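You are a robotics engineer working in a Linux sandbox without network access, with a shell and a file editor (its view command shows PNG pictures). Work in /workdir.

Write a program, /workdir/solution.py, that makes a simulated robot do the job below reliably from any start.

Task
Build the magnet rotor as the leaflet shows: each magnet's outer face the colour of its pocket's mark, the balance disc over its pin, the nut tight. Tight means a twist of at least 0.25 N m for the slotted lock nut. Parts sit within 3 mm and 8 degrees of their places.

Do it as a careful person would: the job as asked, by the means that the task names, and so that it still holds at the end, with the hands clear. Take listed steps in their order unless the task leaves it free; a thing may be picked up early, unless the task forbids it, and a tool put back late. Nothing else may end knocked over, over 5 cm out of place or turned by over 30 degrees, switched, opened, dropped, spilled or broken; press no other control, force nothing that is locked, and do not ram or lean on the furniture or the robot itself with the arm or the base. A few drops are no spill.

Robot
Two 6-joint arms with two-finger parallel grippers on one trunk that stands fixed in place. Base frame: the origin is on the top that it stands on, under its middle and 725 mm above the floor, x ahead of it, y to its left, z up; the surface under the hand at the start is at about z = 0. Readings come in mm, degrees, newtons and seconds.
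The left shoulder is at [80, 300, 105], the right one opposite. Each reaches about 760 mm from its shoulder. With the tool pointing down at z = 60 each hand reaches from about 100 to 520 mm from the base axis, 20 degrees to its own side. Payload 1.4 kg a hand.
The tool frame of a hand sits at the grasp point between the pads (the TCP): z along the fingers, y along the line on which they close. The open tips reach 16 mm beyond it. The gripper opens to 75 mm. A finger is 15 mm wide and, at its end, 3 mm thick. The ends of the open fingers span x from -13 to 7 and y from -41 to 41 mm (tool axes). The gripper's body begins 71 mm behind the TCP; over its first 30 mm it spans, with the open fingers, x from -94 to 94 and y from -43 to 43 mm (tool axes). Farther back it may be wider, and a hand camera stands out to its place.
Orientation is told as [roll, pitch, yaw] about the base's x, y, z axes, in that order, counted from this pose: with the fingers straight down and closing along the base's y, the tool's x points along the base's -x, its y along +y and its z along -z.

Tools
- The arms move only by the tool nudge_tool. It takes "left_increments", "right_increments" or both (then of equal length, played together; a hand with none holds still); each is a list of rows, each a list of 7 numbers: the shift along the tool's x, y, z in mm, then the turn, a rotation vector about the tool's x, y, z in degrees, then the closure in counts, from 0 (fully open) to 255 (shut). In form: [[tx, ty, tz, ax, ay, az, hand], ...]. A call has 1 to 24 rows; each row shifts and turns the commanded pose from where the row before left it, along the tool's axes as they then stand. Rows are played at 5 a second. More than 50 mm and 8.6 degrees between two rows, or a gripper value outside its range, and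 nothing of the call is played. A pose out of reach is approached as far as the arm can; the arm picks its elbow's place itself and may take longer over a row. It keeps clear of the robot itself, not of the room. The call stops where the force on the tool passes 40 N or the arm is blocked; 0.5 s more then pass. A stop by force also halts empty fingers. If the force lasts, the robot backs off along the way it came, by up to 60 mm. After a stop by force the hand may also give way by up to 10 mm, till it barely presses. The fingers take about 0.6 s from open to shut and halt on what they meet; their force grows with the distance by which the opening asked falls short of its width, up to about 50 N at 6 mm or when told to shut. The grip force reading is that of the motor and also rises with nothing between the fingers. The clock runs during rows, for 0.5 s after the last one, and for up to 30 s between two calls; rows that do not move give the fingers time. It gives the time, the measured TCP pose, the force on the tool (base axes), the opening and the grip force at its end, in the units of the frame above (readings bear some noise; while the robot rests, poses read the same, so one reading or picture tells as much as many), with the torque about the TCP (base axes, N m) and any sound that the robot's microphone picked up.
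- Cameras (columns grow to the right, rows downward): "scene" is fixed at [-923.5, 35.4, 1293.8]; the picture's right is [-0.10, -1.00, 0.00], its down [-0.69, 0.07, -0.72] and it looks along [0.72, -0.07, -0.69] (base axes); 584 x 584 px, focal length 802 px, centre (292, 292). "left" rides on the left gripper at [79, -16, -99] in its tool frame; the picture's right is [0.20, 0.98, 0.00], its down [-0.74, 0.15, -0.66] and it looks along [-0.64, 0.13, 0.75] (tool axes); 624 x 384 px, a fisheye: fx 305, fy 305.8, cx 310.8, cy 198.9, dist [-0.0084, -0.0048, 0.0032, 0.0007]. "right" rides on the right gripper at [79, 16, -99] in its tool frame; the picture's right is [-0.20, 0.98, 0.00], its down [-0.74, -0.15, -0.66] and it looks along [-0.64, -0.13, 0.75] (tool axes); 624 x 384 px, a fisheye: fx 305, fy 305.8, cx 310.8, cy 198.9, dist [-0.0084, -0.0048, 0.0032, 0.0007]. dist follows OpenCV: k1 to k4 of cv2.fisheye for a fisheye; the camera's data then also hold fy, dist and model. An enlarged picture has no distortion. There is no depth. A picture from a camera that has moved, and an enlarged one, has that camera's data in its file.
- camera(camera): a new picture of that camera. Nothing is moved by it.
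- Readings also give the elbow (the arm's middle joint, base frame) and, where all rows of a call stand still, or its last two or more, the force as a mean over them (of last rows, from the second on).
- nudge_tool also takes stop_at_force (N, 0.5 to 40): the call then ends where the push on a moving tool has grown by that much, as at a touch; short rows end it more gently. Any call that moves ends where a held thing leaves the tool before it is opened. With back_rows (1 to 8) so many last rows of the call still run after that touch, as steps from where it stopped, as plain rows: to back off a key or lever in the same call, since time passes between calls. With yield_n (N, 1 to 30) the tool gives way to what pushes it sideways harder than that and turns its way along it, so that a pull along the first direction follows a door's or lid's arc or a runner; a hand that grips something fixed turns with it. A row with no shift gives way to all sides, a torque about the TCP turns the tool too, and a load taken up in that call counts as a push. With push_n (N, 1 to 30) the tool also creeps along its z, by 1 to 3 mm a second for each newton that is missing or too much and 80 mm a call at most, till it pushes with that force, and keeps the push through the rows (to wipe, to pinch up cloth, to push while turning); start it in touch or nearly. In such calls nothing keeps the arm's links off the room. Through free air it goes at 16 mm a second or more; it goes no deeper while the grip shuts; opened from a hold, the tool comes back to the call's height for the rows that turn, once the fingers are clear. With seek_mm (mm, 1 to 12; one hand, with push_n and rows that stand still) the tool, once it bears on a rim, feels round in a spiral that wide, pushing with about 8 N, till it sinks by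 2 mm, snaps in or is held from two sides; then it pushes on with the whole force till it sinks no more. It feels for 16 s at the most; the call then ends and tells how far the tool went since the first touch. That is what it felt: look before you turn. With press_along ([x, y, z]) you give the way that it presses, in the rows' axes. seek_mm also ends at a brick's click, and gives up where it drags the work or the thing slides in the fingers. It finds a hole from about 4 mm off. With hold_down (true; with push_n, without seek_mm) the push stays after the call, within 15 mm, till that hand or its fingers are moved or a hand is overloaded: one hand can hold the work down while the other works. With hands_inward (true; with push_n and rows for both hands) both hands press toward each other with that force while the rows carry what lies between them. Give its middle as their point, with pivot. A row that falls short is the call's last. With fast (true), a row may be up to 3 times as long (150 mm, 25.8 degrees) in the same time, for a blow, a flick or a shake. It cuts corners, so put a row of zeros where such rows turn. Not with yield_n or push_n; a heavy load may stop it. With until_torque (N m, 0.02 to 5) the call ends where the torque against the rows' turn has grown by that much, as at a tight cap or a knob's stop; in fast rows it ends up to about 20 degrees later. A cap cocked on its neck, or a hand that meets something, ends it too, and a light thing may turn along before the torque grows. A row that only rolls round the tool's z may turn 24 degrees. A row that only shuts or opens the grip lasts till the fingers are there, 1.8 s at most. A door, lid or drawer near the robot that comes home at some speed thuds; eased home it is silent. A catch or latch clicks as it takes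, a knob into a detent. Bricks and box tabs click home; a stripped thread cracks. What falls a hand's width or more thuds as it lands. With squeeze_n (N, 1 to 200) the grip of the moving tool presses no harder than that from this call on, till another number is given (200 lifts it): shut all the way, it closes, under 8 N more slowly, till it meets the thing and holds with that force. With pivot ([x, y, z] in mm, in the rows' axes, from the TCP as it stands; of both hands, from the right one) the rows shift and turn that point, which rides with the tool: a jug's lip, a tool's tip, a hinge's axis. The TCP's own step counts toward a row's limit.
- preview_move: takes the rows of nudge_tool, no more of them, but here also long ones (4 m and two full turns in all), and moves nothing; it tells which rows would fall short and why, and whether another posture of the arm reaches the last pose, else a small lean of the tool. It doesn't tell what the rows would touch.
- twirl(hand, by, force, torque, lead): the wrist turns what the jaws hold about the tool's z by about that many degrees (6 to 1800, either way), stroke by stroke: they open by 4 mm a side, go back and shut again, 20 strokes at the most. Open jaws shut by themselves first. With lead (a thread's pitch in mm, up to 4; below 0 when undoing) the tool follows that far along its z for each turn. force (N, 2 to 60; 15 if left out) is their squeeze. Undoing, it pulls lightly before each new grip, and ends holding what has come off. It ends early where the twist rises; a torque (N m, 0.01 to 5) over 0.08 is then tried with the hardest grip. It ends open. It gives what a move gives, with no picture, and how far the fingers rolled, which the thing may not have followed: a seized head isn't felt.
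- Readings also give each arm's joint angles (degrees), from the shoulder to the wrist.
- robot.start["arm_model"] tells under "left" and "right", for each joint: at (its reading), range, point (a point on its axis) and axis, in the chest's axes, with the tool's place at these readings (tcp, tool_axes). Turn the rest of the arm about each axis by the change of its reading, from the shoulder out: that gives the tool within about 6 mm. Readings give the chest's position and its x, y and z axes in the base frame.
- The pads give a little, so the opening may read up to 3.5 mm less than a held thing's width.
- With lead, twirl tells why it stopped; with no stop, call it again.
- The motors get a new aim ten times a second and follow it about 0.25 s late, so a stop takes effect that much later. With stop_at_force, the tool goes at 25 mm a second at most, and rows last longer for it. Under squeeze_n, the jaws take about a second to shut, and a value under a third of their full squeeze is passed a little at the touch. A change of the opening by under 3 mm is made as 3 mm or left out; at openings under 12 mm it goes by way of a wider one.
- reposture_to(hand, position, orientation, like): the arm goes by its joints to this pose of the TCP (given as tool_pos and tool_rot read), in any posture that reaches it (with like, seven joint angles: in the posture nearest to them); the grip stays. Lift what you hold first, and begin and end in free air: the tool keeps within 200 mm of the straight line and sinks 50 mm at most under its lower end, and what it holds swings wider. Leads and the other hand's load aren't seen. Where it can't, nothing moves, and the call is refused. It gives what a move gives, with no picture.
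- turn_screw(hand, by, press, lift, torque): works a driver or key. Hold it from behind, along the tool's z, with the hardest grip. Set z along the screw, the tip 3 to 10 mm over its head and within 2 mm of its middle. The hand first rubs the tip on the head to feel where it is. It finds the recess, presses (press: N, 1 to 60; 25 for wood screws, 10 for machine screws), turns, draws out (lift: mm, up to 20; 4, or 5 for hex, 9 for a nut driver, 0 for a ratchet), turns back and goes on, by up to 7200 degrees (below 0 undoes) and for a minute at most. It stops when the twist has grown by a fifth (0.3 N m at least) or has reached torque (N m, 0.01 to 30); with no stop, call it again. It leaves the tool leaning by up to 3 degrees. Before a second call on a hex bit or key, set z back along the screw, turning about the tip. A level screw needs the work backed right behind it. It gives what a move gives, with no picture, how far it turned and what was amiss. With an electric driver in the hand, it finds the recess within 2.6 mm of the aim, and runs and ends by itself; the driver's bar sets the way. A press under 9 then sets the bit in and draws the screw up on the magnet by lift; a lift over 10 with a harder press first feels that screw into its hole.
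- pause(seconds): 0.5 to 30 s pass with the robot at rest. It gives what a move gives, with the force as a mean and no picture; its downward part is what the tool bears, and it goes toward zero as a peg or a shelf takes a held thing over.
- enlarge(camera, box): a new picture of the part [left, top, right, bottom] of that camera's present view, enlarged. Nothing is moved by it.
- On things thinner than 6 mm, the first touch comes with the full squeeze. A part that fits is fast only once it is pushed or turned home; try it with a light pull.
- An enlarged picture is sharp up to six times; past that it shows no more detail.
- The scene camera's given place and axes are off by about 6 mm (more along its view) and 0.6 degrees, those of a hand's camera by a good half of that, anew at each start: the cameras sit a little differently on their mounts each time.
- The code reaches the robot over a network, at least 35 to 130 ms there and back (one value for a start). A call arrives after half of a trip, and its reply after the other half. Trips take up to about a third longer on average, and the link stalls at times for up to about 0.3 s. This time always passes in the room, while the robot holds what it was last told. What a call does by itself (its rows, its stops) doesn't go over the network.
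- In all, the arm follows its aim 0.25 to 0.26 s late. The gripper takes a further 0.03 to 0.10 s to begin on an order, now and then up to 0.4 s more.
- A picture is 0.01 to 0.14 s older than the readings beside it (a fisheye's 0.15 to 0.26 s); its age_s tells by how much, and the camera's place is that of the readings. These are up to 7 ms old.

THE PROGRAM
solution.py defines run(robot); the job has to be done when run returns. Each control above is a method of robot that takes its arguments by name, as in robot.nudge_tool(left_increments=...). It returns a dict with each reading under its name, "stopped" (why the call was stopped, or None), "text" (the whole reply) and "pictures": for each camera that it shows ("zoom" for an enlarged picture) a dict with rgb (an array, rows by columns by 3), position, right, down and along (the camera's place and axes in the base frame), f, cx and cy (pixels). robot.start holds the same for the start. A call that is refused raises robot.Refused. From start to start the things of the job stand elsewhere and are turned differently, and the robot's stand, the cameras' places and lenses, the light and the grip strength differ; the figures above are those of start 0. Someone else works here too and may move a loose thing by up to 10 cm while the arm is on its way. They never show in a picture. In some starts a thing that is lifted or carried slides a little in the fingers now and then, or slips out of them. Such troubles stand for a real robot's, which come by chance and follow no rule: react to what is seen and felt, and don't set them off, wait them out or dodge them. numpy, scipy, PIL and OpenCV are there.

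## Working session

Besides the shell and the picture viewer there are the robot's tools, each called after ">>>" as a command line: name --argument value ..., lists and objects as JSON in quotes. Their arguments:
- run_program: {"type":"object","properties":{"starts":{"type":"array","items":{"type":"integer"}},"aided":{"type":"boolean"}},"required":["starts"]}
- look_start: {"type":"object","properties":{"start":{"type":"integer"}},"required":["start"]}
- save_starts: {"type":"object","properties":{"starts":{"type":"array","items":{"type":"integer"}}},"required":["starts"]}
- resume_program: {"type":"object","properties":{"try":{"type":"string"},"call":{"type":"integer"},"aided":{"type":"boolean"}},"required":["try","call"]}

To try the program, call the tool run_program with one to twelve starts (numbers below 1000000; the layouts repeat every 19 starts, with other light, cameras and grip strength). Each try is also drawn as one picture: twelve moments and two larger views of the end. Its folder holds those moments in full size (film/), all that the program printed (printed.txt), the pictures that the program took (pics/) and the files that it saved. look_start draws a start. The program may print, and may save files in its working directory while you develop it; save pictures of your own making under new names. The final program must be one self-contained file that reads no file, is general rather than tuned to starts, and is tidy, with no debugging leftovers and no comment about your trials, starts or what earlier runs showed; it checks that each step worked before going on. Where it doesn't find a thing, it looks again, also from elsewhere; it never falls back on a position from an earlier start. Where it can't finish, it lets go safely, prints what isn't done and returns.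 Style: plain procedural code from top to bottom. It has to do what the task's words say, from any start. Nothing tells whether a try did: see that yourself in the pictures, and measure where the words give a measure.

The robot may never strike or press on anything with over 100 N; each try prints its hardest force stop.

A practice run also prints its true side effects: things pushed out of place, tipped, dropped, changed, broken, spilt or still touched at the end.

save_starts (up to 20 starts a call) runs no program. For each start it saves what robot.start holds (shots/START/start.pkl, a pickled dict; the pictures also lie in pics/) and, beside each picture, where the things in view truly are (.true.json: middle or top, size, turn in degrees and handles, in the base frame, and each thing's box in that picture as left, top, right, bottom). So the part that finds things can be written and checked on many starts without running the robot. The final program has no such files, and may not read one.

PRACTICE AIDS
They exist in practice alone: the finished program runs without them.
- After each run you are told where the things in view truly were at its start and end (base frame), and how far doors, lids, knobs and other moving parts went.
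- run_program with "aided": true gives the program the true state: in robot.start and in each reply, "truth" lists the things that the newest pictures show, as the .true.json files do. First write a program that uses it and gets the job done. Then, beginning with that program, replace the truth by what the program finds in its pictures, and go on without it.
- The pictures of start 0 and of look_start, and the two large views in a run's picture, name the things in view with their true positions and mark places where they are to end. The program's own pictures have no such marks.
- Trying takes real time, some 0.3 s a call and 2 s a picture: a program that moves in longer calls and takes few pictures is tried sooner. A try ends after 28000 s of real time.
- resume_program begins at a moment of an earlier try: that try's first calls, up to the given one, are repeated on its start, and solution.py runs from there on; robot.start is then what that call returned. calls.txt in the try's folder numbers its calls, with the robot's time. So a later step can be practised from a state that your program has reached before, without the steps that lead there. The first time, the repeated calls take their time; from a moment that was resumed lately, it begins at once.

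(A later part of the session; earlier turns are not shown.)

```bash
cd /workdir && ls && wc -l parts/*.py && cat t63.py && cat t50.py && rm -f tmp/holes.pkl
```

```text
build.py
bundle.py
chk.py
dev.py
e1.py
e10.py
e11.py
e12.py
e2.py
e3.py
e4.py
e5.py
e6.py
e7.py
e8.py
e9.py
ebase.py
ed.py
exp.py
explib.py
kin0.py
lg.sh
lst.py
lst2.py
meas.py
mont.py
off.py
parts
parts_v1
parts_v2
parts_v3
parts_v4
parts_v5
pics
reach.py
runs
shots
solution.py
st.sh
start0
t1.py
t10.py
t11.py
t12.py
t13.py
t14.py
t15.py
t16.py
t17.py
t18.py
t19.py
t2.py
t20.py
t21.py
t22.py
t23.py
t24.py
t25.py
t26.py
t27.py
t28.py
t29.py
t3.py
t30.py
t31.py
t32.py
t33.py
t34.py
t35.py
t36.py
t37.py
t38.py
t39.py
t4.py
t40.py
t41.py
t42.py
t43.py
t44.py
t45.py
t46.py
t47.py
t48.py
t49.py
t5.py
t50.py
t51.py
t52.py
t53.py
t54.py
t55.py
t56.py
t57.py
t58.py
t59.py
t6.py
t60.py
t61.py
t62.py
t63.py
t7.py
t8.py
t9.py
tmp
vis0.py
   208 parts/p1_geom.py
   258 parts/p2_motion.py
   180 parts/p3_models.py
   483 parts/p4_vision.py
   342 parts/p5_search.py
   420 parts/p6_handling.py
   257 parts/p7_job.py
  2148 total
import t50,off
from t50 import *
from multiprocessing import Pool
def one(k):
    rng=np.random.default_rng(k);out=[]
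    cell=load_cell(cells(RUNS[k])[1]);nut=all_of(cell,NUT)[0];P0=nut.pose
    cell.things=[t for t in cell.things if t.kind not in (BAR,DISC)]
    n=0
    while n<3:
        c=(P0+(cell.core.pose-P0)*rng.random())[:3,3]
        p=np.r_[c[:2]+rng.normal(0,90,2),0];R=turn(2,rng.uniform(0,360))@turn(1,90)@turn(2,rng.uniform(0,360))
        if k==13 and n==0: p=np.array([75,-183.,0]);R=turn(2,-32)@turn(1,90)
        if k==18 and n==0: p=np.array([185,-123.,0])
        nut.pose=resting(NUT,p,R);nut.handled=True
        g=gaps(carry(raised(nut.pose,.5),np.vstack([NUT.hull,NUT.middle])),[b for b in obstacles(cell,cell.arms[0],nut)]+[[*cell.arms[0].foot[:2],0,*s] for s in FOOT]).min()
        if g<=0 and not(k==13 and n==0): continue
        n+=1;t=time.time();T=nut.pose
        s=chain(cell,nut,[flat((0,0,18),a) for a in range(0,360,30)])
        out.append(f'{k} {p[:2].round()} yaw {heading(T[:3,2]):.0f} {s} {time.time()-t:.0f}s')
    return out
if __name__=='__main__':
    with Pool(2) as P:
        for o in P.imap(one,sorted(RUNS)): print(' | '.join(o),flush=True)
from off import *
import off,re,time,sys
off.say=say=lambda *a:None
def cells(run): return sorted(glob.glob(run+'/cell*.pkl'),key=lambda p:int(re.findall(r'cell(\d+)',p)[0]))
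def rake_plan(cell,thing):
    hooks, grasps, middle = hooks_of(thing), grasps_of(thing), carry(thing.pose, thing.kind.middle)
    for spot in bare_spots(cell, thing, middle, 12):
        way = np.linspace(np.zeros(3), (spot - middle) * [1, 1, 0], 13)
        poses, room = [shifted(thing.pose, step) for step in way], elbow_room(cell, thing, middle + way)
        if room.min() >= min(room[0], thing.kind.radius) and ease(cell, grasps, poses[-1], HOVER, thing).max() > 18:
            scores = np.min([ease_on_bench(cell, hooks, thing, T) for T in poses[::4]], axis=0)
            if scores.max() > 0: return poses[-1]
def chain(cell,thing,places):
    out=''
    for _ in range(6):
        grasps = grasps_of(thing)
        take = ease_of_taking(cell, grasps, thing)
        take *= thing.kind is BAR or take.max() > 9
        give = np.array([ease_of_giving(cell, grasps, thing, place) for place in places])
        direct = np.minimum(take, give)
        if direct.max()>7: return out+f'D{direct.max():.0f}'
        plan = choose_stage(cell, thing, grasps, take, (give * (give > 7)).max(0))
        if plan is None:
            T=rake_plan(cell,thing)
            if T is None: return out+f'FAIL(take {take.max():.0f})'
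            out+=f'rake{apart(T,thing.pose):.0f} ';thing.pose=T
        else: out+=('up' if plan[2][2,2]>.9 else 'lie')+f'{take[plan[0],grasps.index(plan[1])]:.0f} ';thing.pose=plan[2];thing.holder=None
    return out+'LOOP'
RUNS={int(r.split('start')[1])%19:r for r in sorted(glob.glob('runs/036_*'))+sorted(glob.glob('runs/035_*'))}
if __name__=='__main__':
  for k in sorted(RUNS):
    cell=load_cell(cells(RUNS[k])[1]);t=time.time();s=''
    for kind in (DISC,NUT):
        th=all_of(cell,kind)[0];T=th.pose
        s+=' | '+chain(cell,th,[flat((0,0,0 if kind is DISC else 18),a) for a in range(0,360,30)]);th.pose=T
    g=grasps_of(all_of(cell,BAR)[0]);M=all_of(cell,BAR)
    take=np.array([ease_of_taking(cell,g,m) for m in M]);give=np.array([ease_of_giving(cell,g,M[0],pocket(i,-22)) for i in range(8)])
    sc=np.minimum(take[:,None],give).max((2,3));r,c=linear_sum_assignment(sc+20*(sc>7),maximize=True)
    print(k,[len(viewpoints(cell,a,cell.core)) for a in cell.arms],s,'pairs',sc[r,c].astype(int),f'{time.time()-t:.0f}s',flush=True)
```

```bash
cd /workdir && cat parts/p6*.py
```

```text
# ---------------------------------------------------------------- planning grips

GRIP_POINT = (MAGNET[2] - 7) * UP
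LYING = [turn(1, 90), turn(1, -90), turn(0, 90), turn(0, -90)]


def grasp_of(kind, yaw, lean):
    """A way to grip a thing from above: the tool's pose in the thing's frame, the grip's width and the opening before it."""
    R = leaning(yaw, lean)
    if kind is BAR:
        pose, width = frame(GRIP_POINT, R) @ frame((1, 0, -8)), MAGNET[0 if yaw % 180 else 1]
    else:
        floor, width = (PLATE_TOP, 42.0) if kind is DISC else (0.0, 38.0)
        pose = frame((0, 0, 0), R) @ frame((-0.75, 0, -10))
        pose = raised(pose, floor + 2 - carry(pose, TIP_CORNERS)[:, 2].min())
    return Record(pose=pose, width=width, opening=width + 14, lean=lean)


def shallow_grasp(point, R):
    """A way to grip a fallen magnet at a point, with the fingertips stopping short of the side that it lies on."""
    pose, down = frame(point, R) @ frame((1, 0, -8)), np.sign(R[:, 2]) * (abs(R[:, 2]) > 0.6)
    beyond = (down * (carry(pose, TIP_CORNERS) - BAR.middle)).max(0) + 0.8 - MAGNET / 2
    width = round(abs(R[:, 1]) @ MAGNET)
    return Record(pose=shifted(pose, -down * beyond.clip(0)), width=width, opening=width + 14)


def grasps_of(thing):
    """A magnet that is out of its slot may also be taken by its end or its middle from any side."""
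    if thing.kind is not BAR:
        return [grasp_of(thing.kind, yaw, lean) for yaw in range(0, 360, 10) for lean in range(-20, 51, 5)]
    grasps = [grasp_of(BAR, yaw, lean) for yaw in range(0, 360, 90) for lean in range(-40, 51, 5)]
    if thing.holder is None:
        grasps += [shallow_grasp(GRIP_POINT, leaning(yaw, side * lean))
                   for yaw in range(0, 360, 90) for side in (-1, 1) for lean in (40, 45, 50, 60, 75, 90, 105, 120)]
        grasps += [shallow_grasp(BAR.middle, R @ leaning(yaw, lean))
                   for R in (np.eye(3), turn(2, 90), turn(0, 90)) for yaw in (0, 180) for lean in range(0, 360, 15)]
    return grasps


def hooks_of(thing):
    """Ways to set the shut fingertips into the bore of the disc or the nut, or else on top of a thing.

    Each is then pressed on: from the top a thing follows by friction, and leaning fingers would ride up over a rim.
    """
    kind, R, hooks = thing.kind, thing.pose[:3, :3], []
    on_top = kind is BAR or R[2, 2] < 0.7
    height = (MAGNET / 2 / (abs(R[2]) + 1e-9)).min() if kind is BAR else ((kind.hull - kind.middle) @ R[2]).max()
    tip = kind.middle + R[2] * height if on_top else 2 * kind.middle - 7 * UP
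    for yaw, lean, roll in itertools.product(range(0, 360, 15), range(0, 51, 5), range(0, 360, 45)):
        pose = frame(tip, R.T @ leaning(yaw, lean) @ turn(2, roll)) @ frame((-0.75, 0, -16))
        hooks.append(Record(pose=pose, opening=0.0, press=7 if on_top else lean / 4))
    return hooks


def ease(cell, grasps, T, rise, spare=None):
    """For each arm and each grasp, how easily a thing is gripped at T and lifted; zero if it can't be."""
    poses, openings = T @ np.array([grasp.pose for grasp in grasps]), np.array([grasp.opening for grasp in grasps])
    tilts = np.degrees(np.arccos(np.clip(-poses[:, 2, 2], -1, 1)))
    room = np.zeros((2, len(grasps)))
    for (side, arm), opening in itertools.product(enumerate(cell.arms), set(openings)):
        tried = (openings == opening) & (tilts < 56)
        room[side, tried] = comfort(cell, arm, poses[tried], opening, rise, spare)
    return np.where(room > 1, room.clip(max=15) + 16 - 0.3 * tilts, 0)


def frames_of(thing):
    """A lying magnet may be taken by either end, and a nut on its rim from either side."""
    return either_way(thing.kind, thing.pose) if thing.kind is not DISC and thing.pose[2, 2] < 0.7 else [thing.pose]


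def ease_on_bench(cell, grasps, thing, T):
    """The same on the bench, where a grip counts for less if it has been tried in vain or gives no view of the thing."""
    score, poses = ease(cell, grasps, T, HOVER, thing), T @ np.array([grasp.pose for grasp in grasps])
    for side, arm in enumerate(cell.arms):
        eyes = (raised(poses, HOVER) @ arm.mount)[:, :3, 3]
        doubts = 1.5 * ~in_sight(eyes, carry(T, thing.kind.middle), [] if thing.holder else screens(cell, thing), 3)
        for old in arm.tried:
            doubts += norm((poses - old) * [1, 1, 1, 0.02], axis=(1, 2)) < 0.7
        score[side] = score[side].clip(max=32 / (1 + 2.5 * doubts))
    return score


def ease_of_taking(cell, grasps, thing):
    return np.max([ease_on_bench(cell, grasps, thing, T) for T in frames_of(thing)], axis=0)


def ease_of_giving(cell, grasps, thing, place):
    """The same for a place on the core, where the hand's camera must also have a fair view of the work."""
    rise = (30 if thing.kind is BAR else SHAFT_TOP + 20) - place[2, 3]
    score, mouth = ease(cell, grasps, cell.core.pose @ place, rise, thing), raised(place, -place[2, 3])
    for side, arm in enumerate(cell.arms):
        eyes = (mouth @ np.array([grasp.pose for grasp in grasps]) @ arm.mount)[:, :3, 3]
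        slant = np.degrees(np.arctan2(norm(eyes[:, :2] - mouth[:2, 3], axis=1), eyes[:, 2]))
        score[side, (slant > 72) | (slant < 36) & (thing.kind is DISC)] = 0
        if thing.kind is BAR:
            hidden = ~in_sight(eyes, mouth[:3, 3], [drum(11, 0, SHAFT_TOP, 8)], 6)
            score[side] = np.where(hidden | (slant > 62), np.minimum(score[side], 8 + score[side] / 30), score[side])
    return score


def best_of(cell, scores):
    """The place of the best score; after setbacks chance has a say, so that another way gets tried."""
    scores = np.where(scores > 0, scores + cell.chance.uniform(0, 3 * cell.setbacks, scores.shape), 0)
    return np.unravel_index(scores.argmax(), scores.shape)


def elbow_room(cell, thing, spots):
    """How far each spot on the bench is from the robot and from all that is known but this thing."""
    blocks = [[*row[:6], -50, 900] for arm in cell.arms for row in obstacles(cell, arm, thing) if row[6] < 0]
    return gaps(spots + 400 * UP, blocks)


def bare_spots(cell, thing, near, margin):
    """Spots on the bench with room for a thing and a margin round it, nearest first."""
    need = thing.kind.radius + margin
    spots = BENCH[::9, ::9][cell.room[::9, ::9] > need]
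    spots = spots[(elbow_room(cell, thing, spots) > need) & (spots[:, 0] > 120)]
    return sorted(spots, key=lambda spot: apart(spot, near))[:60]


def stages(cell, thing):
    """Poses on the bare bench in which a thing can be set down, those on its way to the core first."""
    sides = [np.eye(3)] + [max(LYING, key=lambda R: R[2] @ thing.pose[2, :3])] * (thing.kind is BAR)
    spots = bare_spots(cell, thing, (thing.pose + cell.core.pose) / 2, 25)
    spots = spots[:6] + spots[6 + cell.setbacks % 4::4]
    return [resting(thing.kind, spot, turn(2, yaw) @ R) for spot in spots for R in sides for yaw in range(0, 360, 45)]


def choose_stage(cell, thing, grasps, take, give):
    """The arm's side, the grasp and the pose on the bench by which a thing gets to the core in few and easy grips.

    It is reckoned backwards from the grips that can give it to the core. None if there is no way.
    """
    poses = stages(cell, thing) if take.any() else []
    if not poses:
        return None
    there, scores = np.array([ease(cell, grasps, T, HOVER, thing) for T in poses]), []
    bonus = np.minimum(take, there) / 20 + np.linspace(2, 0, len(poses))[:, None, None]
    for worth in (1, 0.6, 0.4):
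        onward = np.minimum(there, np.minimum(there, give).max((1, 2), keepdims=True))
        scores.append(worth * (np.minimum(take, onward) + bonus) * (np.minimum(take, onward) > 0))
        give = onward.max(0)
    _, number, side, index = best_of(cell, np.array(scores))
    say('stage', poses[number][:3, 3], poses[number][2, :3], np.max(scores, axis=(1, 2, 3)))
    return (side, grasps[index], poses[number]) if np.any(scores) else None


def best_stroke(cell, thing, low, high):
    """The arm, the grasp and the range of its yaw for turning a thing on the shaft, between two heights."""
    yaws, strokes, scores = np.arange(0, 720, 5), [], []
    for arm, lean in itertools.product(cell.arms, range(0, 41, 5)):
        grasp = grasp_of(thing.kind, 0, lean)
        poses = cell.core.pose @ frame(low * UP, turn(2, yaws)) @ grasp.pose
        fit = comfort(cell, arm, poses, grasp.opening, high - low, thing) > 6
        for first, beyond in np.flatnonzero(np.diff(np.r_[0, fit, 0])).reshape(-1, 2):
            strokes.append(Record(arm=arm, grasp=grasp, low=yaws[first], high=yaws[beyond - 1]))
            scores.append((min(yaws[beyond - 1] - yaws[first], 200) - lean) / 5)
    if max(scores, default=0) < 5:
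        raise Trouble(f"no arm can turn the {thing.kind.name}")
    return strokes[best_of(cell, np.array(scores))[0]]


# ---------------------------------------------------------------- handling

def sight(cell, arm, thing):
    """The pose of a thing on the bench as seen from where the arm is; if it isn't there, it counts as missing."""
    base = thing.holder or thing
    T = measure(cell, arm, base)
    T = measure(cell, arm, base, 35) if T is None else T
    if T is None:
        mislay(cell, base, base.pose)
        raise Trouble(f"the {base.kind.name} is not where it was")
    T = read_details(cell, base, T)
    if thing not in cell.things:
        raise Trouble("the magnet is not in its slot")
    return T if base is thing else T @ thing.slot


def sight_core(cell, arm):
    core = measure(cell, arm, cell.core)
    core = measure(cell, arm, cell.core, 30) if core is None else core
    if core is None:
        raise Trouble("the core is out of sight")
    return core


def sight_on_shaft(cell, arm, thing):
    """The core's pose, with the slot of a thing on its shaft measured anew."""
    core = sight_core(cell, arm)
    if not measure_on_shaft(cell, thing, core):
        mislay(cell, thing, thing.pose)
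        raise Trouble(f"the {thing.kind.name} does not show on the shaft")
    return core


def shut_on(cell, arm, goal, grasp, name):
    """Go to a pose and shut the fingers there on a thing. Returns by how much the pose was missed."""
    glide(cell, arm, goal, rest=1)
    settle(cell, arm, goal, 1.2)
    off = step_between(goal, tool(arm))
    if norm(off[:3]) < 4:
        set_opening(cell, arm, 0)
    say('grip', off, 'width', arm.width)
    if not -3.5 < arm.width - grasp.width < 1.5:
        set_opening(cell, arm, grasp.opening)
        raise Trouble(f"the fingers did not close on the {name}")
    return off


def grip(cell, arm, thing, grasp, T):
    """Come down on a thing at T and take hold of it."""
    float_to(cell, arm, raised(T @ grasp.pose, 22))
    off = shut_on(cell, arm, T @ grasp.pose, grasp, thing.kind.name)
    arm.load, arm.load_seen, arm.grasp, arm.bare_sag = thing, False, grasp, arm.sag.copy()
    arm.hold = arm.gripped = frame(-off[:3] * [0.5, 0, 0.7]) @ inv(grasp.pose)
    thing.holder, thing.sighting, thing.handled = None, None, True


def approach(cell, arm, thing, grasp):
    """Bring the hand over a thing, ready for this grasp. Returns the thing's pose as seen from there."""
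    planned = thing.pose
    arm.tried.append(planned @ grasp.pose)
    travel(cell, arm, joints_for(arm, raised(planned @ grasp.pose, HOVER)), grasp.opening)
    T = sight(cell, arm, thing)
    if apart(T, planned) > 20 or norm(step_between(planned, T)[3:]) > 12:
        raise Trouble(f"the {thing.kind.name} lies otherwise than thought")
    return T


def pick(cell, side, thing, grasp):
    """Pick a thing up from the bench or from its holder, and lift it. Returns the arm."""
    arm = cell.arms[side]
    thing.pose = max(frames_of(thing), key=lambda T: ease_on_bench(cell, [grasp], thing, T)[side, 0])
    say('pick', thing.kind.name, arm.name, thing.pose[:3, 3], 'tilt', angle_between(thing.pose[:3, :3] @ grasp.pose[:3, 2], -UP), 'lean', vars(grasp).get('lean'), grasp.pose[:3, 2:].T, 'width', grasp.width)
    T = approach(cell, arm, thing, grasp)
    grip(cell, arm, thing, grasp, T)
    float_to(cell, arm, raised(T @ grasp.pose, HOVER), 8)
    return arm


def rake(cell, thing):
    """Slide a thing that no grip gets away from where it lies to a better place."""
    hooks, grasps, middle = hooks_of(thing), grasps_of(thing), carry(thing.pose, thing.kind.middle)
    for spot in bare_spots(cell, thing, middle, 12) if thing.holder is None else []:
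        way = np.linspace(np.zeros(3), (spot - middle) * [1, 1, 0], 13)
        poses, room = [shifted(thing.pose, step) for step in way], elbow_room(cell, thing, middle + way)
        if room.min() >= min(room[0], thing.kind.radius) and ease(cell, grasps, poses[-1], HOVER, thing).max() > 18:
            scores = np.min([ease_on_bench(cell, hooks, thing, T) for T in poses[::4]], axis=0)
            if scores.max() > 0:
                break
    else:
        mislay(cell, thing.holder or thing, (thing.holder or thing).pose)
        raise Trouble(f"no arm can handle the {thing.kind.name} where it is")
    side, index = best_of(cell, scores)
    arm, hook = cell.arms[side], hooks[index]
    say('rake', arm.name, middle, way[-1], scores.max(), thing.pose[:3, :3] @ hook.pose[:3, 2], _true(thing.kind.name, middle))
    park(cell, arm)
    hooked = approach(cell, arm, thing, hook) @ hook.pose
    thing.pose, thing.sighting, thing.handled = poses[-1], None, True
    float_to(cell, arm, raised(hooked, 20))
    glide(cell, arm, raised(hooked, -hook.press), 5, rest=1)
    say('hooked', tool(arm)[:3, 3] - hooked[:3, 3])
    swing(cell, arm, [joints_for(arm, shifted(hooked, step - hook.press * UP)) for step in way], 8, rest=1)
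    say('dragged', tool(arm)[:3, 3] - hooked[:3, 3] - way[-1])
    float_to(cell, arm, raised(shifted(hooked, way[-1]), HOVER))
    sight(cell, arm, thing)
    say('raked', carry(thing.pose, thing.kind.middle) - middle, _true(thing.kind.name, middle + way[-1]))


def load_offset(arm, T):
    return step_between(T, tool(arm) @ arm.hold)


def on_shaft(cell, T):
    return apart(T, cell.core.pose) < 9 and T[2, 3] < CORE_TOP + SHAFT_TOP - 2


def let_go(cell, arm, rise):
    """Take the pressure off, open the fingers and draw the hand up."""
    glide(cell, arm, tool(arm))
    thing, arm.load, arm.sag = arm.load, None, arm.bare_sag
    thing.pose = tool(arm) @ arm.hold
    if on_shaft(cell, thing.pose):
        thing.holder, thing.slot = cell.core, inv(cell.core.pose) @ thing.pose
    set_opening(cell, arm, arm.grasp.width + 9)
    glide(cell, arm, raised(tool(arm), rise), rest=2)


def put_down(cell, arm, T):
    """Set the load on the bench."""
    thing = arm.load
    travel(cell, arm, joints_for(arm, raised(T @ inv(arm.hold), 35)))
    measure_load(cell, arm, close_up(cell, arm, carry(tool(arm) @ arm.hold, thing.kind.hull), 14))
    float_to(cell, arm, raised(T @ inv(arm.hold), 14), 8)
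    glide(cell, arm, raised(T @ inv(arm.hold), -8), 2.5, rest=1)
    say('put down', load_offset(arm, T), _seen(arm, T))
    let_go(cell, arm, HOVER)
    thing.pose = shifted(T, (thing.pose - T)[:3, 3] * [1, 1, 0])


def fetch(cell, thing, places, costs=0):
    """Get a thing into a hand that can take it to one of these places on the core. Returns the arm and the place.

    Where no single grip will do, the thing is set down on the bench and gripped anew.
    """
    for _ in range(6):
        grasps = grasps_of(thing)
        take = ease_of_taking(cell, grasps, thing)
        take *= thing.kind is BAR or take.max() > 9
        give = np.array([ease_of_giving(cell, grasps, thing, place) for place in places])
        direct = np.minimum(take, give)
        say('fetch', take.max(), give.max(), direct.max())
        if direct.max() > 7:
            number, side, index = best_of(cell, np.where(direct > 7, direct + 20 - np.reshape(costs, (-1, 1, 1)), 0))
            return pick(cell, side, thing, grasps[index]), places[number]
        plan = choose_stage(cell, thing, grasps, take, (give * (give > 7)).max(0))
        if plan is None:
            rake(cell, thing)
        else:
            side, grasp, stage = plan
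            put_down(cell, pick(cell, side, thing, grasp), stage)
    raise Trouble(f"no grip takes the {thing.kind.name} to the core")


def line_up(cell, arm, place, tolerance):
    """Bring the load by sight to a place in the core's frame. Returns the core's pose as last seen."""
    for _ in range(4):
        core = sight_core(cell, arm)
        off, goal = load_offset(arm, core @ place), core @ place @ inv(arm.hold)
        say('line up', off, step_between(arm.gripped, arm.hold), _seen(arm, place))
        if not within_reach(cell, arm, goal) or arm.load.kind is BAR and not arm.load_seen:
            raise Trouble(f"the {arm.load.kind.name} sits badly in the fingers")
        if norm(off[:2]) < tolerance and abs(off[2]) < 2.5 and norm(off[3:]) < 2:
            break
        if norm(off[:3]) > 3:
            float_to(cell, arm, goal, 6)
        settle(cell, arm, goal, 0.7 * tolerance, arm.hold[:3, 3])
    return core


def give_way(arm, q, force):
    """Degrees by which the soft joints yield to a force on the load."""
    T = links(arm, q + 0.01 * np.vstack([np.zeros(6), np.eye(6)]))[2] @ arm.hold
    levers = (T[1:, :3, 3] - T[0, :3, 3]) / np.radians(0.01) / 1000
    return np.degrees(levers @ force / STIFFNESS)


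def skid_of(arm):
    """How far the load would skid along a rim for each millimetre that the hand is pressed down on it."""
    q = joints(arm, arm.reading)
    way = ((links(arm, q + give_way(arm, q, UP))[2] - links(arm, q)[2]) @ arm.hold)[:3, 3]
    return way / way[2] * [1, 1, 0]


def feel_round(cell, arm, T):
    """Press the load lightly on a rim and lead it in a spiral round the tool pose T."""
    spiral = np.tile(ring(1, 0, 8), (3, 1)) * np.linspace(2.7, 8, 24)[:, None]
    q = joints_for(arm, np.array([T, *(shifted(T, step) for step in spiral), T]))
    swing(cell, arm, q + give_way(arm, q[0], -2.5 * UP), 30)


def enter(cell, arm, mouth, above, tolerance):
    """Take the load to a mouth, given in the core's frame, and lower it in; where it lands on the rim, feel round."""
    travel(cell, arm, joints_for(arm, cell.core.pose @ raised(mouth, above) @ inv(arm.hold)))
    for attempt in range(6):
        aim = -1.4 * skid_of(arm) @ (cell.core.pose @ mouth)[:3, :3] + cell.chance.normal(0, 0.3 * attempt, 3) * [1, 1, 0]
        goal = line_up(cell, arm, mouth @ frame(aim + 3.5 * UP), tolerance) @ mouth
        glide(cell, arm, goal @ frame(aim - 7 * UP) @ inv(arm.hold), 3.5, rest=1)
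        say('enter', attempt, aim, load_offset(arm, goal))
        if load_offset(arm, goal)[2] > -3.5:
            feel_round(cell, arm, goal @ inv(arm.hold))
            say('  felt', load_offset(arm, goal))
        if load_offset(arm, goal)[2] < -2:
            glide(cell, arm, goal @ frame(-12 * UP) @ inv(arm.hold), 3.5, rest=1)
        core = sight_core(cell, arm)
        off = load_offset(arm, core @ mouth)
        say('  seen', off, _seen(arm, mouth))
        astray = norm((step_pose(off) @ frame(-off[2] * UP))[:2, 3])
        if off[2] < -6 and astray < 4 and (arm.load_seen or attempt > 1):
            return core
        glide(cell, arm, raised(tool(arm), 4 - off[2]), 4, rest=1)
    raise Trouble(f"the {arm.load.kind.name} does not go in")


def hand_yaw(stroke, axis):
    middle = (stroke.low + stroke.high) / 2
    return middle + wrap(heading((inv(axis) @ tool(stroke.arm))[:3, 1]) - 90 - middle)


def stroke_pose(stroke, axis, yaw, height=0.0):
    return axis @ flat(height * UP, yaw) @ stroke.grasp.pose


def sweep(cell, stroke, axis, yaw, lead=0.0, pace=8.0):
    """Take the hand round the shaft from where it is to this yaw, sinking by the lead for each turn."""
    start = hand_yaw(stroke, axis)
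    corners = [joints_for(stroke.arm, stroke_pose(stroke, axis, angle, lead * (angle - stroke.high) / 360))
               for angle in np.linspace(start, yaw, 2 + int(abs(yaw - start) / 7))[1:]]
    swing(cell, stroke.arm, corners, 30.0, pace, rest=2)


def free_hands(cell):
    """Draw back from whatever is near, and set down what is held."""
    for arm in cell.arms:
        if arm.load is not None and on_shaft(cell, tool(arm) @ arm.hold):
            let_go(cell, arm, 0)
        rises = [rise for rise in (15, 30, 45, 60) if slack(arm, raised(tool(arm), rise)) > 0]
        if rises and tool(arm)[2, 3] < CORE_TOP + SHAFT_TOP + 30:
            glide(cell, arm, raised(tool(arm), max(rises)), rest=1)
        if arm.load is not None:
            thing = arm.load
            thing.pose = tool(arm) @ arm.hold
            take = np.array([[20.0 * (other is arm)] for other in cell.arms])
            plan = choose_stage(cell, thing, [Record(pose=inv(arm.hold), opening=arm.grasp.opening)], take, take)
            if plan is None:
                raise Trouble(f"there is no place to set the {thing.kind.name} down")
            put_down(cell, arm, plan[2])
            mislay(cell, thing, thing.pose)
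```

```bash
cd /workdir && cat parts/p1*.py parts/p3*.py
```

```text
"""Builds the magnet rotor: red-marked pockets, blue-marked pockets, balance disc, lock nut.

Lengths are in mm and angles in degrees. A pose is a 4 x 4 matrix in the base frame.
The arms' readings are only roughly true, so every part is measured with the hand's own
camera, by fitting its edges, right before it is gripped or set down.
"""
import itertools

import cv2
import numpy as np
from numpy.linalg import inv, norm
from scipy.optimize import least_squares, linear_sum_assignment
from scipy.spatial import ConvexHull
from scipy.spatial.transform import Rotation

# The robot.
DOWN = np.diag([-1.0, 1.0, -1.0])            # tool axes with the fingers straight down
SHOULDER = np.array([20.0, 0.0, 105.0])      # from the foot of an arm
UPPER_ARM = np.array([0.0, 0.0, 264.0])
FOREARM = np.array([245.0, 0.0, 60.0])
WRIST_DROP = np.array([0.0, 0.0, -74.0])
WRIST = np.array([-44.0, 0.0, -166.3])       # where the last two axes meet, in the tool frame
LOW = np.array([-140.0, -86.0, 16.0, -87.0, -85.0, -116.0])
HIGH = np.array([140.0, 116.0, 172.0, 87.0, 85.0, 116.0])
FRICTION = np.array([0.2, 0.5, 0.65, 0.5, 0.65, 0.35])   # degrees by which a joint trails its command
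STIFFNESS = np.array([80.0, 80.0, 80.0, 10.0, 10.0, 10.0])   # N m to the radian
ROW_GRAIN = np.repeat([0.1, 0.01], 3)        # the robot takes a row's shift and turn no finer than this
TUCKED = np.array([0.0, -35.0, 100.0, 82.0, 0.0, 0.0])
PARKED = np.array([0.0, -25.0, 75.0, 84.0, 0.0, 0.0])    # the hand is above everything
OPEN = 75.0
HOVER = 45.0
TIP_CORNERS = np.array([[6.5, 0.0, 16.0], [-5.0, 0.0, 16.0]])
FINGER = [(5, 1.5, 14, 2), (-3.5, 1.5, 14, 2), (4, 2.3, 5, 3.5), (-10, 2.3, 5, 3.5), (2.5, 3.5, -7, 5),
          (-19, 3.5, -7, 5), (0, 7, -22, 8), (-15, 7, -22, 8), (-29, 7, -22, 8), (-4, 12, -40, 13),
          (-24, 12, -40, 13), (-46, 10, -40, 13), (-6, 15, -58, 18), (-35, 15, -58, 18), (-62, 10, -55, 16),
          (-85, 10, -55, 16)]                # spheres: x, distance outside the pad, z, radius
PALM = [[-22, -24, -82, 24], [-22, 24, -82, 24], [-74, -24, -82, 24], [-74, 24, -82, 24], [-44, 0, -120, 42]]
LINK_RADIUS = 48.0
SHOULDER_RADIUS = 56.0
# The room kept round the trunk and round an arm's foot: half sizes, corner radius, bottom and top.
TRUNK = [(0, 0, 58, -50, 55), (0, 0, 46, -50, 900)]
FOOT = [(0, 75, 43, -50, 58), (0, 0, 67, -50, 135), (0, 0, 55, -50, 250)]

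# The parts. Each has its frame in the middle of its underside, the core in that of its top face.
CORE_TOP = 99.0
SHAFT_TOP = 52.0                             # above the core's top, as are the next three
NUT_CATCH = 24.0                             # where the thread takes hold of the nut
PIN_TOP = 10.0
HUB_TOP = 18.0
POCKET_RADIUS = 44.0
PIN_RADIUS = 29.0
MAGNET = np.array([8.0, 26.0, 45.0])         # the red face looks along +x
HOLDER_TOP = 19.0
SLOT_FLOOR = 4.5
PLATE_TOP = 5.0
NUT_HEIGHT = 13.0
PITCH = 1.5
FIRM_TWIST = 0.35                            # N m: the 0.25 asked for, and what the joints' friction may add
RELEASE_DEPTH = 22.0                         # from this deep in its pocket a magnet slides home


class Record:
    """A plain bundle of named values."""

    def __init__(self, **values):
        vars(self).update(values)


class Trouble(Exception):
    """An attempt that has failed."""


# ---------------------------------------------------------------- geometry

def turn(axis, degrees):
    """Rotation matrices about x, y or z (axis 0, 1 or 2)."""
    angle = np.radians(degrees)
    i, j = (axis + 1) % 3, (axis + 2) % 3
    R = np.zeros(np.shape(angle) + (3, 3))
    R[..., axis, axis] = 1
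    R[..., i, i] = R[..., j, j] = np.cos(angle)
    R[..., j, i] = np.sin(angle)
    R[..., i, j] = -np.sin(angle)
    return R


def frame(position=(0, 0, 0), R=np.eye(3)):
    T = np.zeros(np.shape(R)[:-2] + (4, 4))
    T[..., :3, :3], T[..., :3, 3], T[..., 3, 3] = R, position, 1
    return T


def flat(position, yaw=0.0):
    return frame(position, turn(2, yaw))


def carry(T, points):
    return np.asarray(points) @ T[:3, :3].T + T[:3, 3]


def shifted(T, by):
    return frame(T[..., :3, 3] + by, T[..., :3, :3])


def raised(T, height):
    return shifted(T, [0, 0, height])


def spun(T, point, yaw):
    """T turned about the upright through one of its points."""
    pivot = carry(T, point)
    return flat(pivot, yaw) @ frame(-pivot) @ T


def step_pose(step):
    """The pose for a shift and a rotation vector, six numbers in all; or many such."""
    return frame(step[..., :3], Rotation.from_rotvec(step[..., 3:], degrees=True).as_matrix())


def step_between(A, B):
    """The shift and the rotation vector that lead from A to B, in A's axes."""
    D = inv(A) @ B
    return np.r_[D[:3, 3], Rotation.from_matrix(D[:3, :3]).as_rotvec(degrees=True)]


def blend(A, B, share):
    return A @ step_pose(share * step_between(A, B))


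def heading(vector):
    return np.degrees(np.arctan2(vector[1], vector[0]))


def wrap(degrees):
    return (degrees + 180) % 360 - 180


def angle_between(a, b):
    return np.degrees(np.arccos(np.clip(a @ b / norm(a) / norm(b), -1, 1)))


def apart(a, b):
    """Distance on the bench between two points or poses."""
    a, b = (p[:2, 3] if np.ndim(p) == 2 else np.asarray(p)[:2] for p in (a, b))
    return norm(a - b)


def ring(radius, z, count, start=0.0):
    angle = np.radians(start + np.arange(count) * 360 / count)
    return np.column_stack([radius * np.cos(angle), radius * np.sin(angle), np.full(count, float(z))])


def leaning(yaw, lean):
    """Tool axes with the fingers pointing down and, by the lean, towards the yaw."""
    return turn(2, yaw) @ turn(1, -lean) @ DOWN


# ---------------------------------------------------------------- kinematics

def links(arm, q):
    """Elbow, end of the forearm and tool pose for one set of joint angles or for many."""
    q = np.moveaxis(np.asarray(q, float), -1, 0)
    swing = turn(2, q[0])
    pitch = swing @ turn(1, q[1] + q[2] + q[3] - 180)
    elbow = arm.foot + swing @ SHOULDER + swing @ turn(1, q[1]) @ UPPER_ARM
    forearm_end = elbow + swing @ turn(1, q[1] + q[2] - 90) @ FOREARM
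    R = pitch @ turn(0, q[4]) @ turn(2, q[5]) @ DOWN
    return elbow, forearm_end, frame(forearm_end + pitch @ WRIST_DROP - R @ WRIST, R)


def joints(arm, T):
    """Joint angles for one tool pose or for many; out of reach the elbow comes out straight."""
    wrist = T[..., :3, 3] + T[..., :3, :3] @ WRIST - arm.foot
    swing = np.arctan2(wrist[..., 1], wrist[..., 0])
    M = turn(2, -np.degrees(swing)) @ T[..., :3, :3] @ DOWN
    pitch = np.arctan2(M[..., 0, 2], M[..., 2, 2])
    out = np.hypot(wrist[..., 0], wrist[..., 1]) - SHOULDER[0] - WRIST_DROP[2] * np.sin(pitch)
    up = wrist[..., 2] - SHOULDER[2] - WRIST_DROP[2] * np.cos(pitch)
    a, b, span = norm(UPPER_ARM), norm(FOREARM), np.hypot(out, up)
    shoulder = np.arctan2(out, up) - np.arccos(np.clip((span**2 + a**2 - b**2) / (2 * span * a), -1, 1))
    elbow = np.arccos(np.clip((span**2 - a**2 - b**2) / (2 * a * b), -1, 1)) + np.arctan2(FOREARM[2], FOREARM[0])
    return np.degrees(np.stack([swing, shoulder, elbow, pitch + np.pi - shoulder - elbow,
                                -np.arcsin(np.clip(M[..., 1, 2], -1, 1)),
                                np.arctan2(M[..., 1, 0], M[..., 1, 1])], -1))


def true_pose(arm, q, errors=None):
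    """Where the tool truly is at these readings of the joints."""
    errors = arm.errors if errors is None else errors
    return links(arm, q + errors[:6])[2] @ frame(errors[6:])


def joints_for(arm, T):
    """The readings of the joints at which the tool truly is at T."""
    return joints(arm, T @ frame(-arm.errors[6:])) - arm.errors[:6]


def tool(arm):
    return true_pose(arm, joints(arm, arm.reading))


def slack(arm, poses):
    """Degrees left to the nearest joint limit; below zero where a pose is out of reach."""
    T = np.asarray(poses) @ frame(-arm.errors[6:])
    q = joints(arm, T)
    read = q - arm.errors[:6]
    bend = (np.minimum(q, read)[..., 2] - 24) / 3
    return np.minimum(np.minimum(read - LOW, HIGH - read).min(-1), bend)


# ---------------------------------------------------------------- the parts' shapes
# An edge model has a row for each sample: its point, the edge's direction, the way to its
# inner side, the normal of the face that shows it, and how the colour changes inwards.

RED, BLUE, DARK, BRIGHT, ANY = np.array([[0, 1, 0, 0], [0, 0, 1, 0], [-1, 0, 0, 0], [1, 0, 0, 0], [0, 0, 0, 0]], float)
UP = np.array([0.0, 0.0, 1.0])


def line(a, b, inward, facing, colour, spacing=2.5):
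    a, b = np.array(a, float), np.array(b, float)
    count = int(norm(b - a) / spacing + 0.5)
    points = a + np.outer((np.arange(count) + 0.5) / max(count, 1), b - a)
    return np.hstack([points, np.tile(np.r_[(b - a) / norm(b - a), inward, facing, colour], (count, 1))])


def panel(corners, colour):
    """The edges of a flat face whose corners run anticlockwise."""
    corners = np.array(corners, float)
    facing = np.cross(corners[1] - corners[0], corners[2] - corners[1])
    facing /= norm(facing)
    return np.vstack([line(a, b, np.cross(facing, b - a) / norm(b - a), facing, colour)
                      for a, b in zip(corners, np.roll(corners, -1, 0))])


def circle(radius, z, count, colour=ANY, foot=False):
    """A level circle: the rim of a top face, or the foot of a round wall."""
    out, up = ring(1, 0, count), np.tile(UP, (count, 1))
    sides = [up, out] if foot else [-out, up]
    return np.hstack([ring(radius, z, count), np.cross(up, out), *sides, np.tile(colour, (count, 1))])


def outline(eye, corners, colour=ANY, spacing=2.5):
    """The silhouette of a convex body as seen from the eye."""
    middle = corners.mean(0)
    axes = np.linalg.svd([middle - eye])[2]
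    seen = (corners - eye) @ axes.T
    rim = corners[ConvexHull(seen[:, 1:] / seen[:, :1]).vertices]
    lines = []
    for a, b in zip(rim, np.roll(rim, -1, 0)):
        inward = np.cross(eye - a, b - a)
        inward *= np.sign(inward @ (middle - a)) / norm(inward)
        lines.append(line(a, b, inward, (eye - a) / norm(eye - a), colour, spacing))
    return np.vstack(lines)


def placed(edges, T):
    directions = edges[:, 3:12].reshape(-1, 3, 3) @ T[:3, :3].T
    return np.hstack([carry(T, edges[:, :3]), directions.reshape(-1, 9), edges[:, 12:]])


def box(size, bevel=0.0, foot=(0, 0, 0)):
    signs = np.array(list(itertools.product((-1, 1), repeat=3)))
    corners = np.vstack([signs * (np.array(size) / 2 - bevel * (1 - axis)) for axis in np.eye(3)])
    return np.unique(corners, axis=0) + foot + size[2] / 2 * UP


def drum(radius, bottom, top, count=24):
    return np.vstack([ring(radius, bottom, count), ring(radius, top, count)])


def in_sight(points, eye, bodies, margin):
    """Which points none of these convex bodies, grown by the margin, hides from the eye."""
    clear = np.ones(points.shape[:-1], bool)
    for body in bodies:
        planes = np.unique(ConvexHull(body).equations.round(5), axis=0)
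        start = planes[:, :3] @ eye + planes[:, 3] - margin
        rate = (points - eye) @ planes[:, :3].T + 1e-9
        enter = np.where(rate < 0, -start / rate, 0).max(-1)
        clear &= enter >= np.where(rate > 0, -start / rate, 1).min(-1).clip(max=1)
    return clear


def unhidden(edges, eye, bodies, margin):
    return edges[in_sight(edges[:, :3], eye, bodies, margin)]


def finger_edges(width):
    lines = []
    for side in (-1, 1):
        for a, b, inward in (((6, 0, 15.7), (-3.5, 0, 15.7), (0, 0, -1)),
                             ((-6.62, 0, 13), (-19.68, 0, -2), (1, 0, 0)),
                             ((6.7, 1.4, 16), (6.7, 3, 16), (0, 0, -1)),
                             ((7, 3.08, 13), (7, 6.81, -8), (0, -side, 0))):
            a, b = ((x, side * (width / 2 + out), z) for x, out, z in (a, b))
            lines.append(line(a, b, inward, (0.6, 0, -0.8), DARK, 0.7 if a[2] == 16 else 2.0))
    return np.vstack(lines)


def finger_bodies(width):
    levels = [[(7, 3, 16), (-5, 3, 16), (7, 7, -10), (-27, 6, -10)],
              [(7, 7, -10), (-27, 6, -10), (7, 34, -62), (-72, 30, -62)]]
    return [np.array([(x, side * (width / 2 + t), z) for x, out, z in level for t in (0, out)])
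            for level in levels for side in (-1, 1)]


def core_edges(eye):
    parts = [circle(55, -0.6, 60), circle(8.1, SHAFT_TOP, 20)]
    for index in range(8):
        colour = BLUE if index % 2 else RED
        top = panel([(49.56, -8.18, 0), (54.11, -8.18, 0), (54.11, 8.18, 0), (49.56, 8.18, 0)], colour)
        side = panel([(55.3, -7.35, -17.1), (55.3, 7.35, -17.1), (55.3, 7.35, -1.3), (55.3, -7.35, -1.3)], colour)
        parts.append(placed(np.vstack([top, side]), flat((0, 0, 0), 45 * index)))
    return unhidden(np.vstack(parts), eye, [drum(11, 0, SHAFT_TOP - 2, 10)], 0)


def magnet_edges(eye):
    """The silhouette with the colour that shows just inside it, and the seam where the red half meets the blue one."""
    edges, corners = outline(eye, box(MAGNET, 0.6), spacing=1.5), box(MAGNET)
    rays = edges[:, :3] + edges[:, 6:9] - eye + 1e-9
    entry = np.minimum((corners.min(0) - eye) / rays, (corners.max(0) - eye) / rays).max(1, keepdims=True)
    edges[:, 12:] = np.where(eye[0] + entry * rays[:, :1] > 0, RED, BLUE)
    seams = [line((0, 13 * s, 1), (0, 13 * s, 44), (1, 0, 0), (0, s, 0), (RED - BLUE) / 2, 1.5) for s in (-1, 1)]
    seams += [line((0, -12, z), (0, 12, z), (1, 0, 0), s * UP, (RED - BLUE) / 2, 1.5) for s, z in ((-1, 0), (1, 45))]
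    return np.vstack([edges] + seams)


def magnet_skin():
    """Points all over a magnet, counted from its middle, and their normals, as long as the area round each."""
    rows = []
    for axis, side in itertools.product(np.eye(3), (-1, 1)):
        counts = np.where(axis, 1, (2, 6, 10))
        ticks = [((np.arange(count) + 0.5) / count - 0.5) * size for count, size in zip(counts, MAGNET)]
        normal = side * axis * np.prod(MAGNET / counts) / MAGNET
        rows += [np.r_[point + side * axis * MAGNET / 2, normal] for point in itertools.product(*ticks)]
    return np.hsplit(np.array(rows), 2)


def holder_edges(eye, slots=()):
    """The white block and the magnets that stand in these slots."""
    corners = np.array([(54.7, -59.7, 0), (54.7, 59.7, 0), (-54.7, 59.7, 0), (-54.7, -59.7, 0)])
    parts = [panel(corners + HOLDER_TOP * UP, BRIGHT)[::2]]
    parts += [line(a, b, UP, (a + b) / norm(a + b), ANY, 8) for a, b in zip(corners, np.roll(corners, -1, 0))]
    magnets = [box(MAGNET - 16 * UP, 0.6, slot + 16 * UP) for slot in slots]
    edges = np.vstack(parts + [outline(eye, magnet, ANY, 3) for magnet in magnets])
    return unhidden(edges[(edges[:, 2] < 20) | (edges[:, 2] > 21.5)], eye, magnets, -0.3)


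def disc_edges(eye):
    edges = np.vstack([circle(50, PLATE_TOP - 0.2, 80), circle(50, 0.2, 80, foot=True), circle(20.7, HUB_TOP, 36),
                       circle(21, PLATE_TOP, 36, foot=True), circle(12.5, HUB_TOP, 30)])
    return unhidden(edges, eye, [drum(21, PLATE_TOP, HUB_TOP, 16)], -0.5)


def nut_edges(eye):
    face = np.vstack([circle(18.8, NUT_HEIGHT, 40), circle(12.7, NUT_HEIGHT, 40)])
    return np.vstack([outline(eye, drum(19, 0.2, NUT_HEIGHT - 0.2, 48), ANY, 2),
                      face, placed(face, frame(NUT_HEIGHT * UP, turn(0, 180)))])


def either_way(kind, T):
    """The two poses that a magnet or the nut can be said to have, the one with its z axis more upwards first."""
    return sorted([T, T @ frame(2 * kind.middle, turn(0, 180))], key=lambda T: -T[2, 2])


def pocket(index, height=0.0):
    """A magnet over a pocket, in the core's frame, with the colour of the mark outwards; even pockets are red."""
    return flat((0, 0, 0), 45 * index) @ flat((POCKET_RADIUS, 0, height), 180 * (index % 2))


def kind_of(name, edges, hull, blocks, level, period, tilt_error):
    """Blocks are x, y, half sizes, corner radius and top; the period is that of its outline's turn."""
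    middle = (hull.max(0) + hull.min(0)) / 2
    return Record(name=name, edges=edges, hull=hull, blocks=blocks, level=level, period=period,
                  tilt_error=tilt_error, middle=middle, radius=norm(hull - middle, axis=1).max())


SLOTS = np.array([[x, y, SLOT_FLOOR] for x in (-24, 24) for y in (-32, 32)])
CORE = kind_of("rotor core", core_edges, np.vstack([drum(55, -18, 0), ring(10, SHAFT_TOP, 6)]),
               [(0, 0, 0, 0, 55, 0), (0, 0, 0, 0, 12, 35), (0, 0, 0, 0, 10, SHAFT_TOP), (0, 0, 65, 65, 1, -83)],
               CORE_TOP, 90, 0.2)
HOLDER = kind_of("magnet holder", holder_edges, box((110, 120, HOLDER_TOP)), [(0, 0, 55, 60, 0, HOLDER_TOP)], 0.0, 180, 0.4)
BAR = kind_of("magnet", magnet_edges, box(MAGNET), [(0, 0, 4, 13, 0, 45)], 0.0, 360, 2.0)
DISC = kind_of("balance disc", disc_edges, np.vstack([drum(50, 0, PLATE_TOP, 16), ring(21, HUB_TOP, 12)]),
               [(0, 0, 0, 0, 50, PLATE_TOP), (0, 0, 0, 0, 21, HUB_TOP)], 0.0, 0, 0.5)
NUT = kind_of("lock nut", nut_edges, drum(19, 0, NUT_HEIGHT, 12), [(0, 0, 0, 0, 19, NUT_HEIGHT)], 0.0, 0, 2.0)
LEAFLET = kind_of("leaflet", None, np.array([(x, y, z) for x in (-210, 210) for y, z in ((-96, 0), (57, 265), (96, 0))]),
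                  [(0, 9.5 * step + 10, 215, 116 - 9.5 * step, 10, 33 * step + 38) for step in range(8)], 0.0, 360, 0.5)
WALL = kind_of("wall", None, box((3000, 20, 900), 0, (0, 10, 0)), [(0, 500, 1500, 500, 15, 900)], 0.0, 360, 0.5)
```

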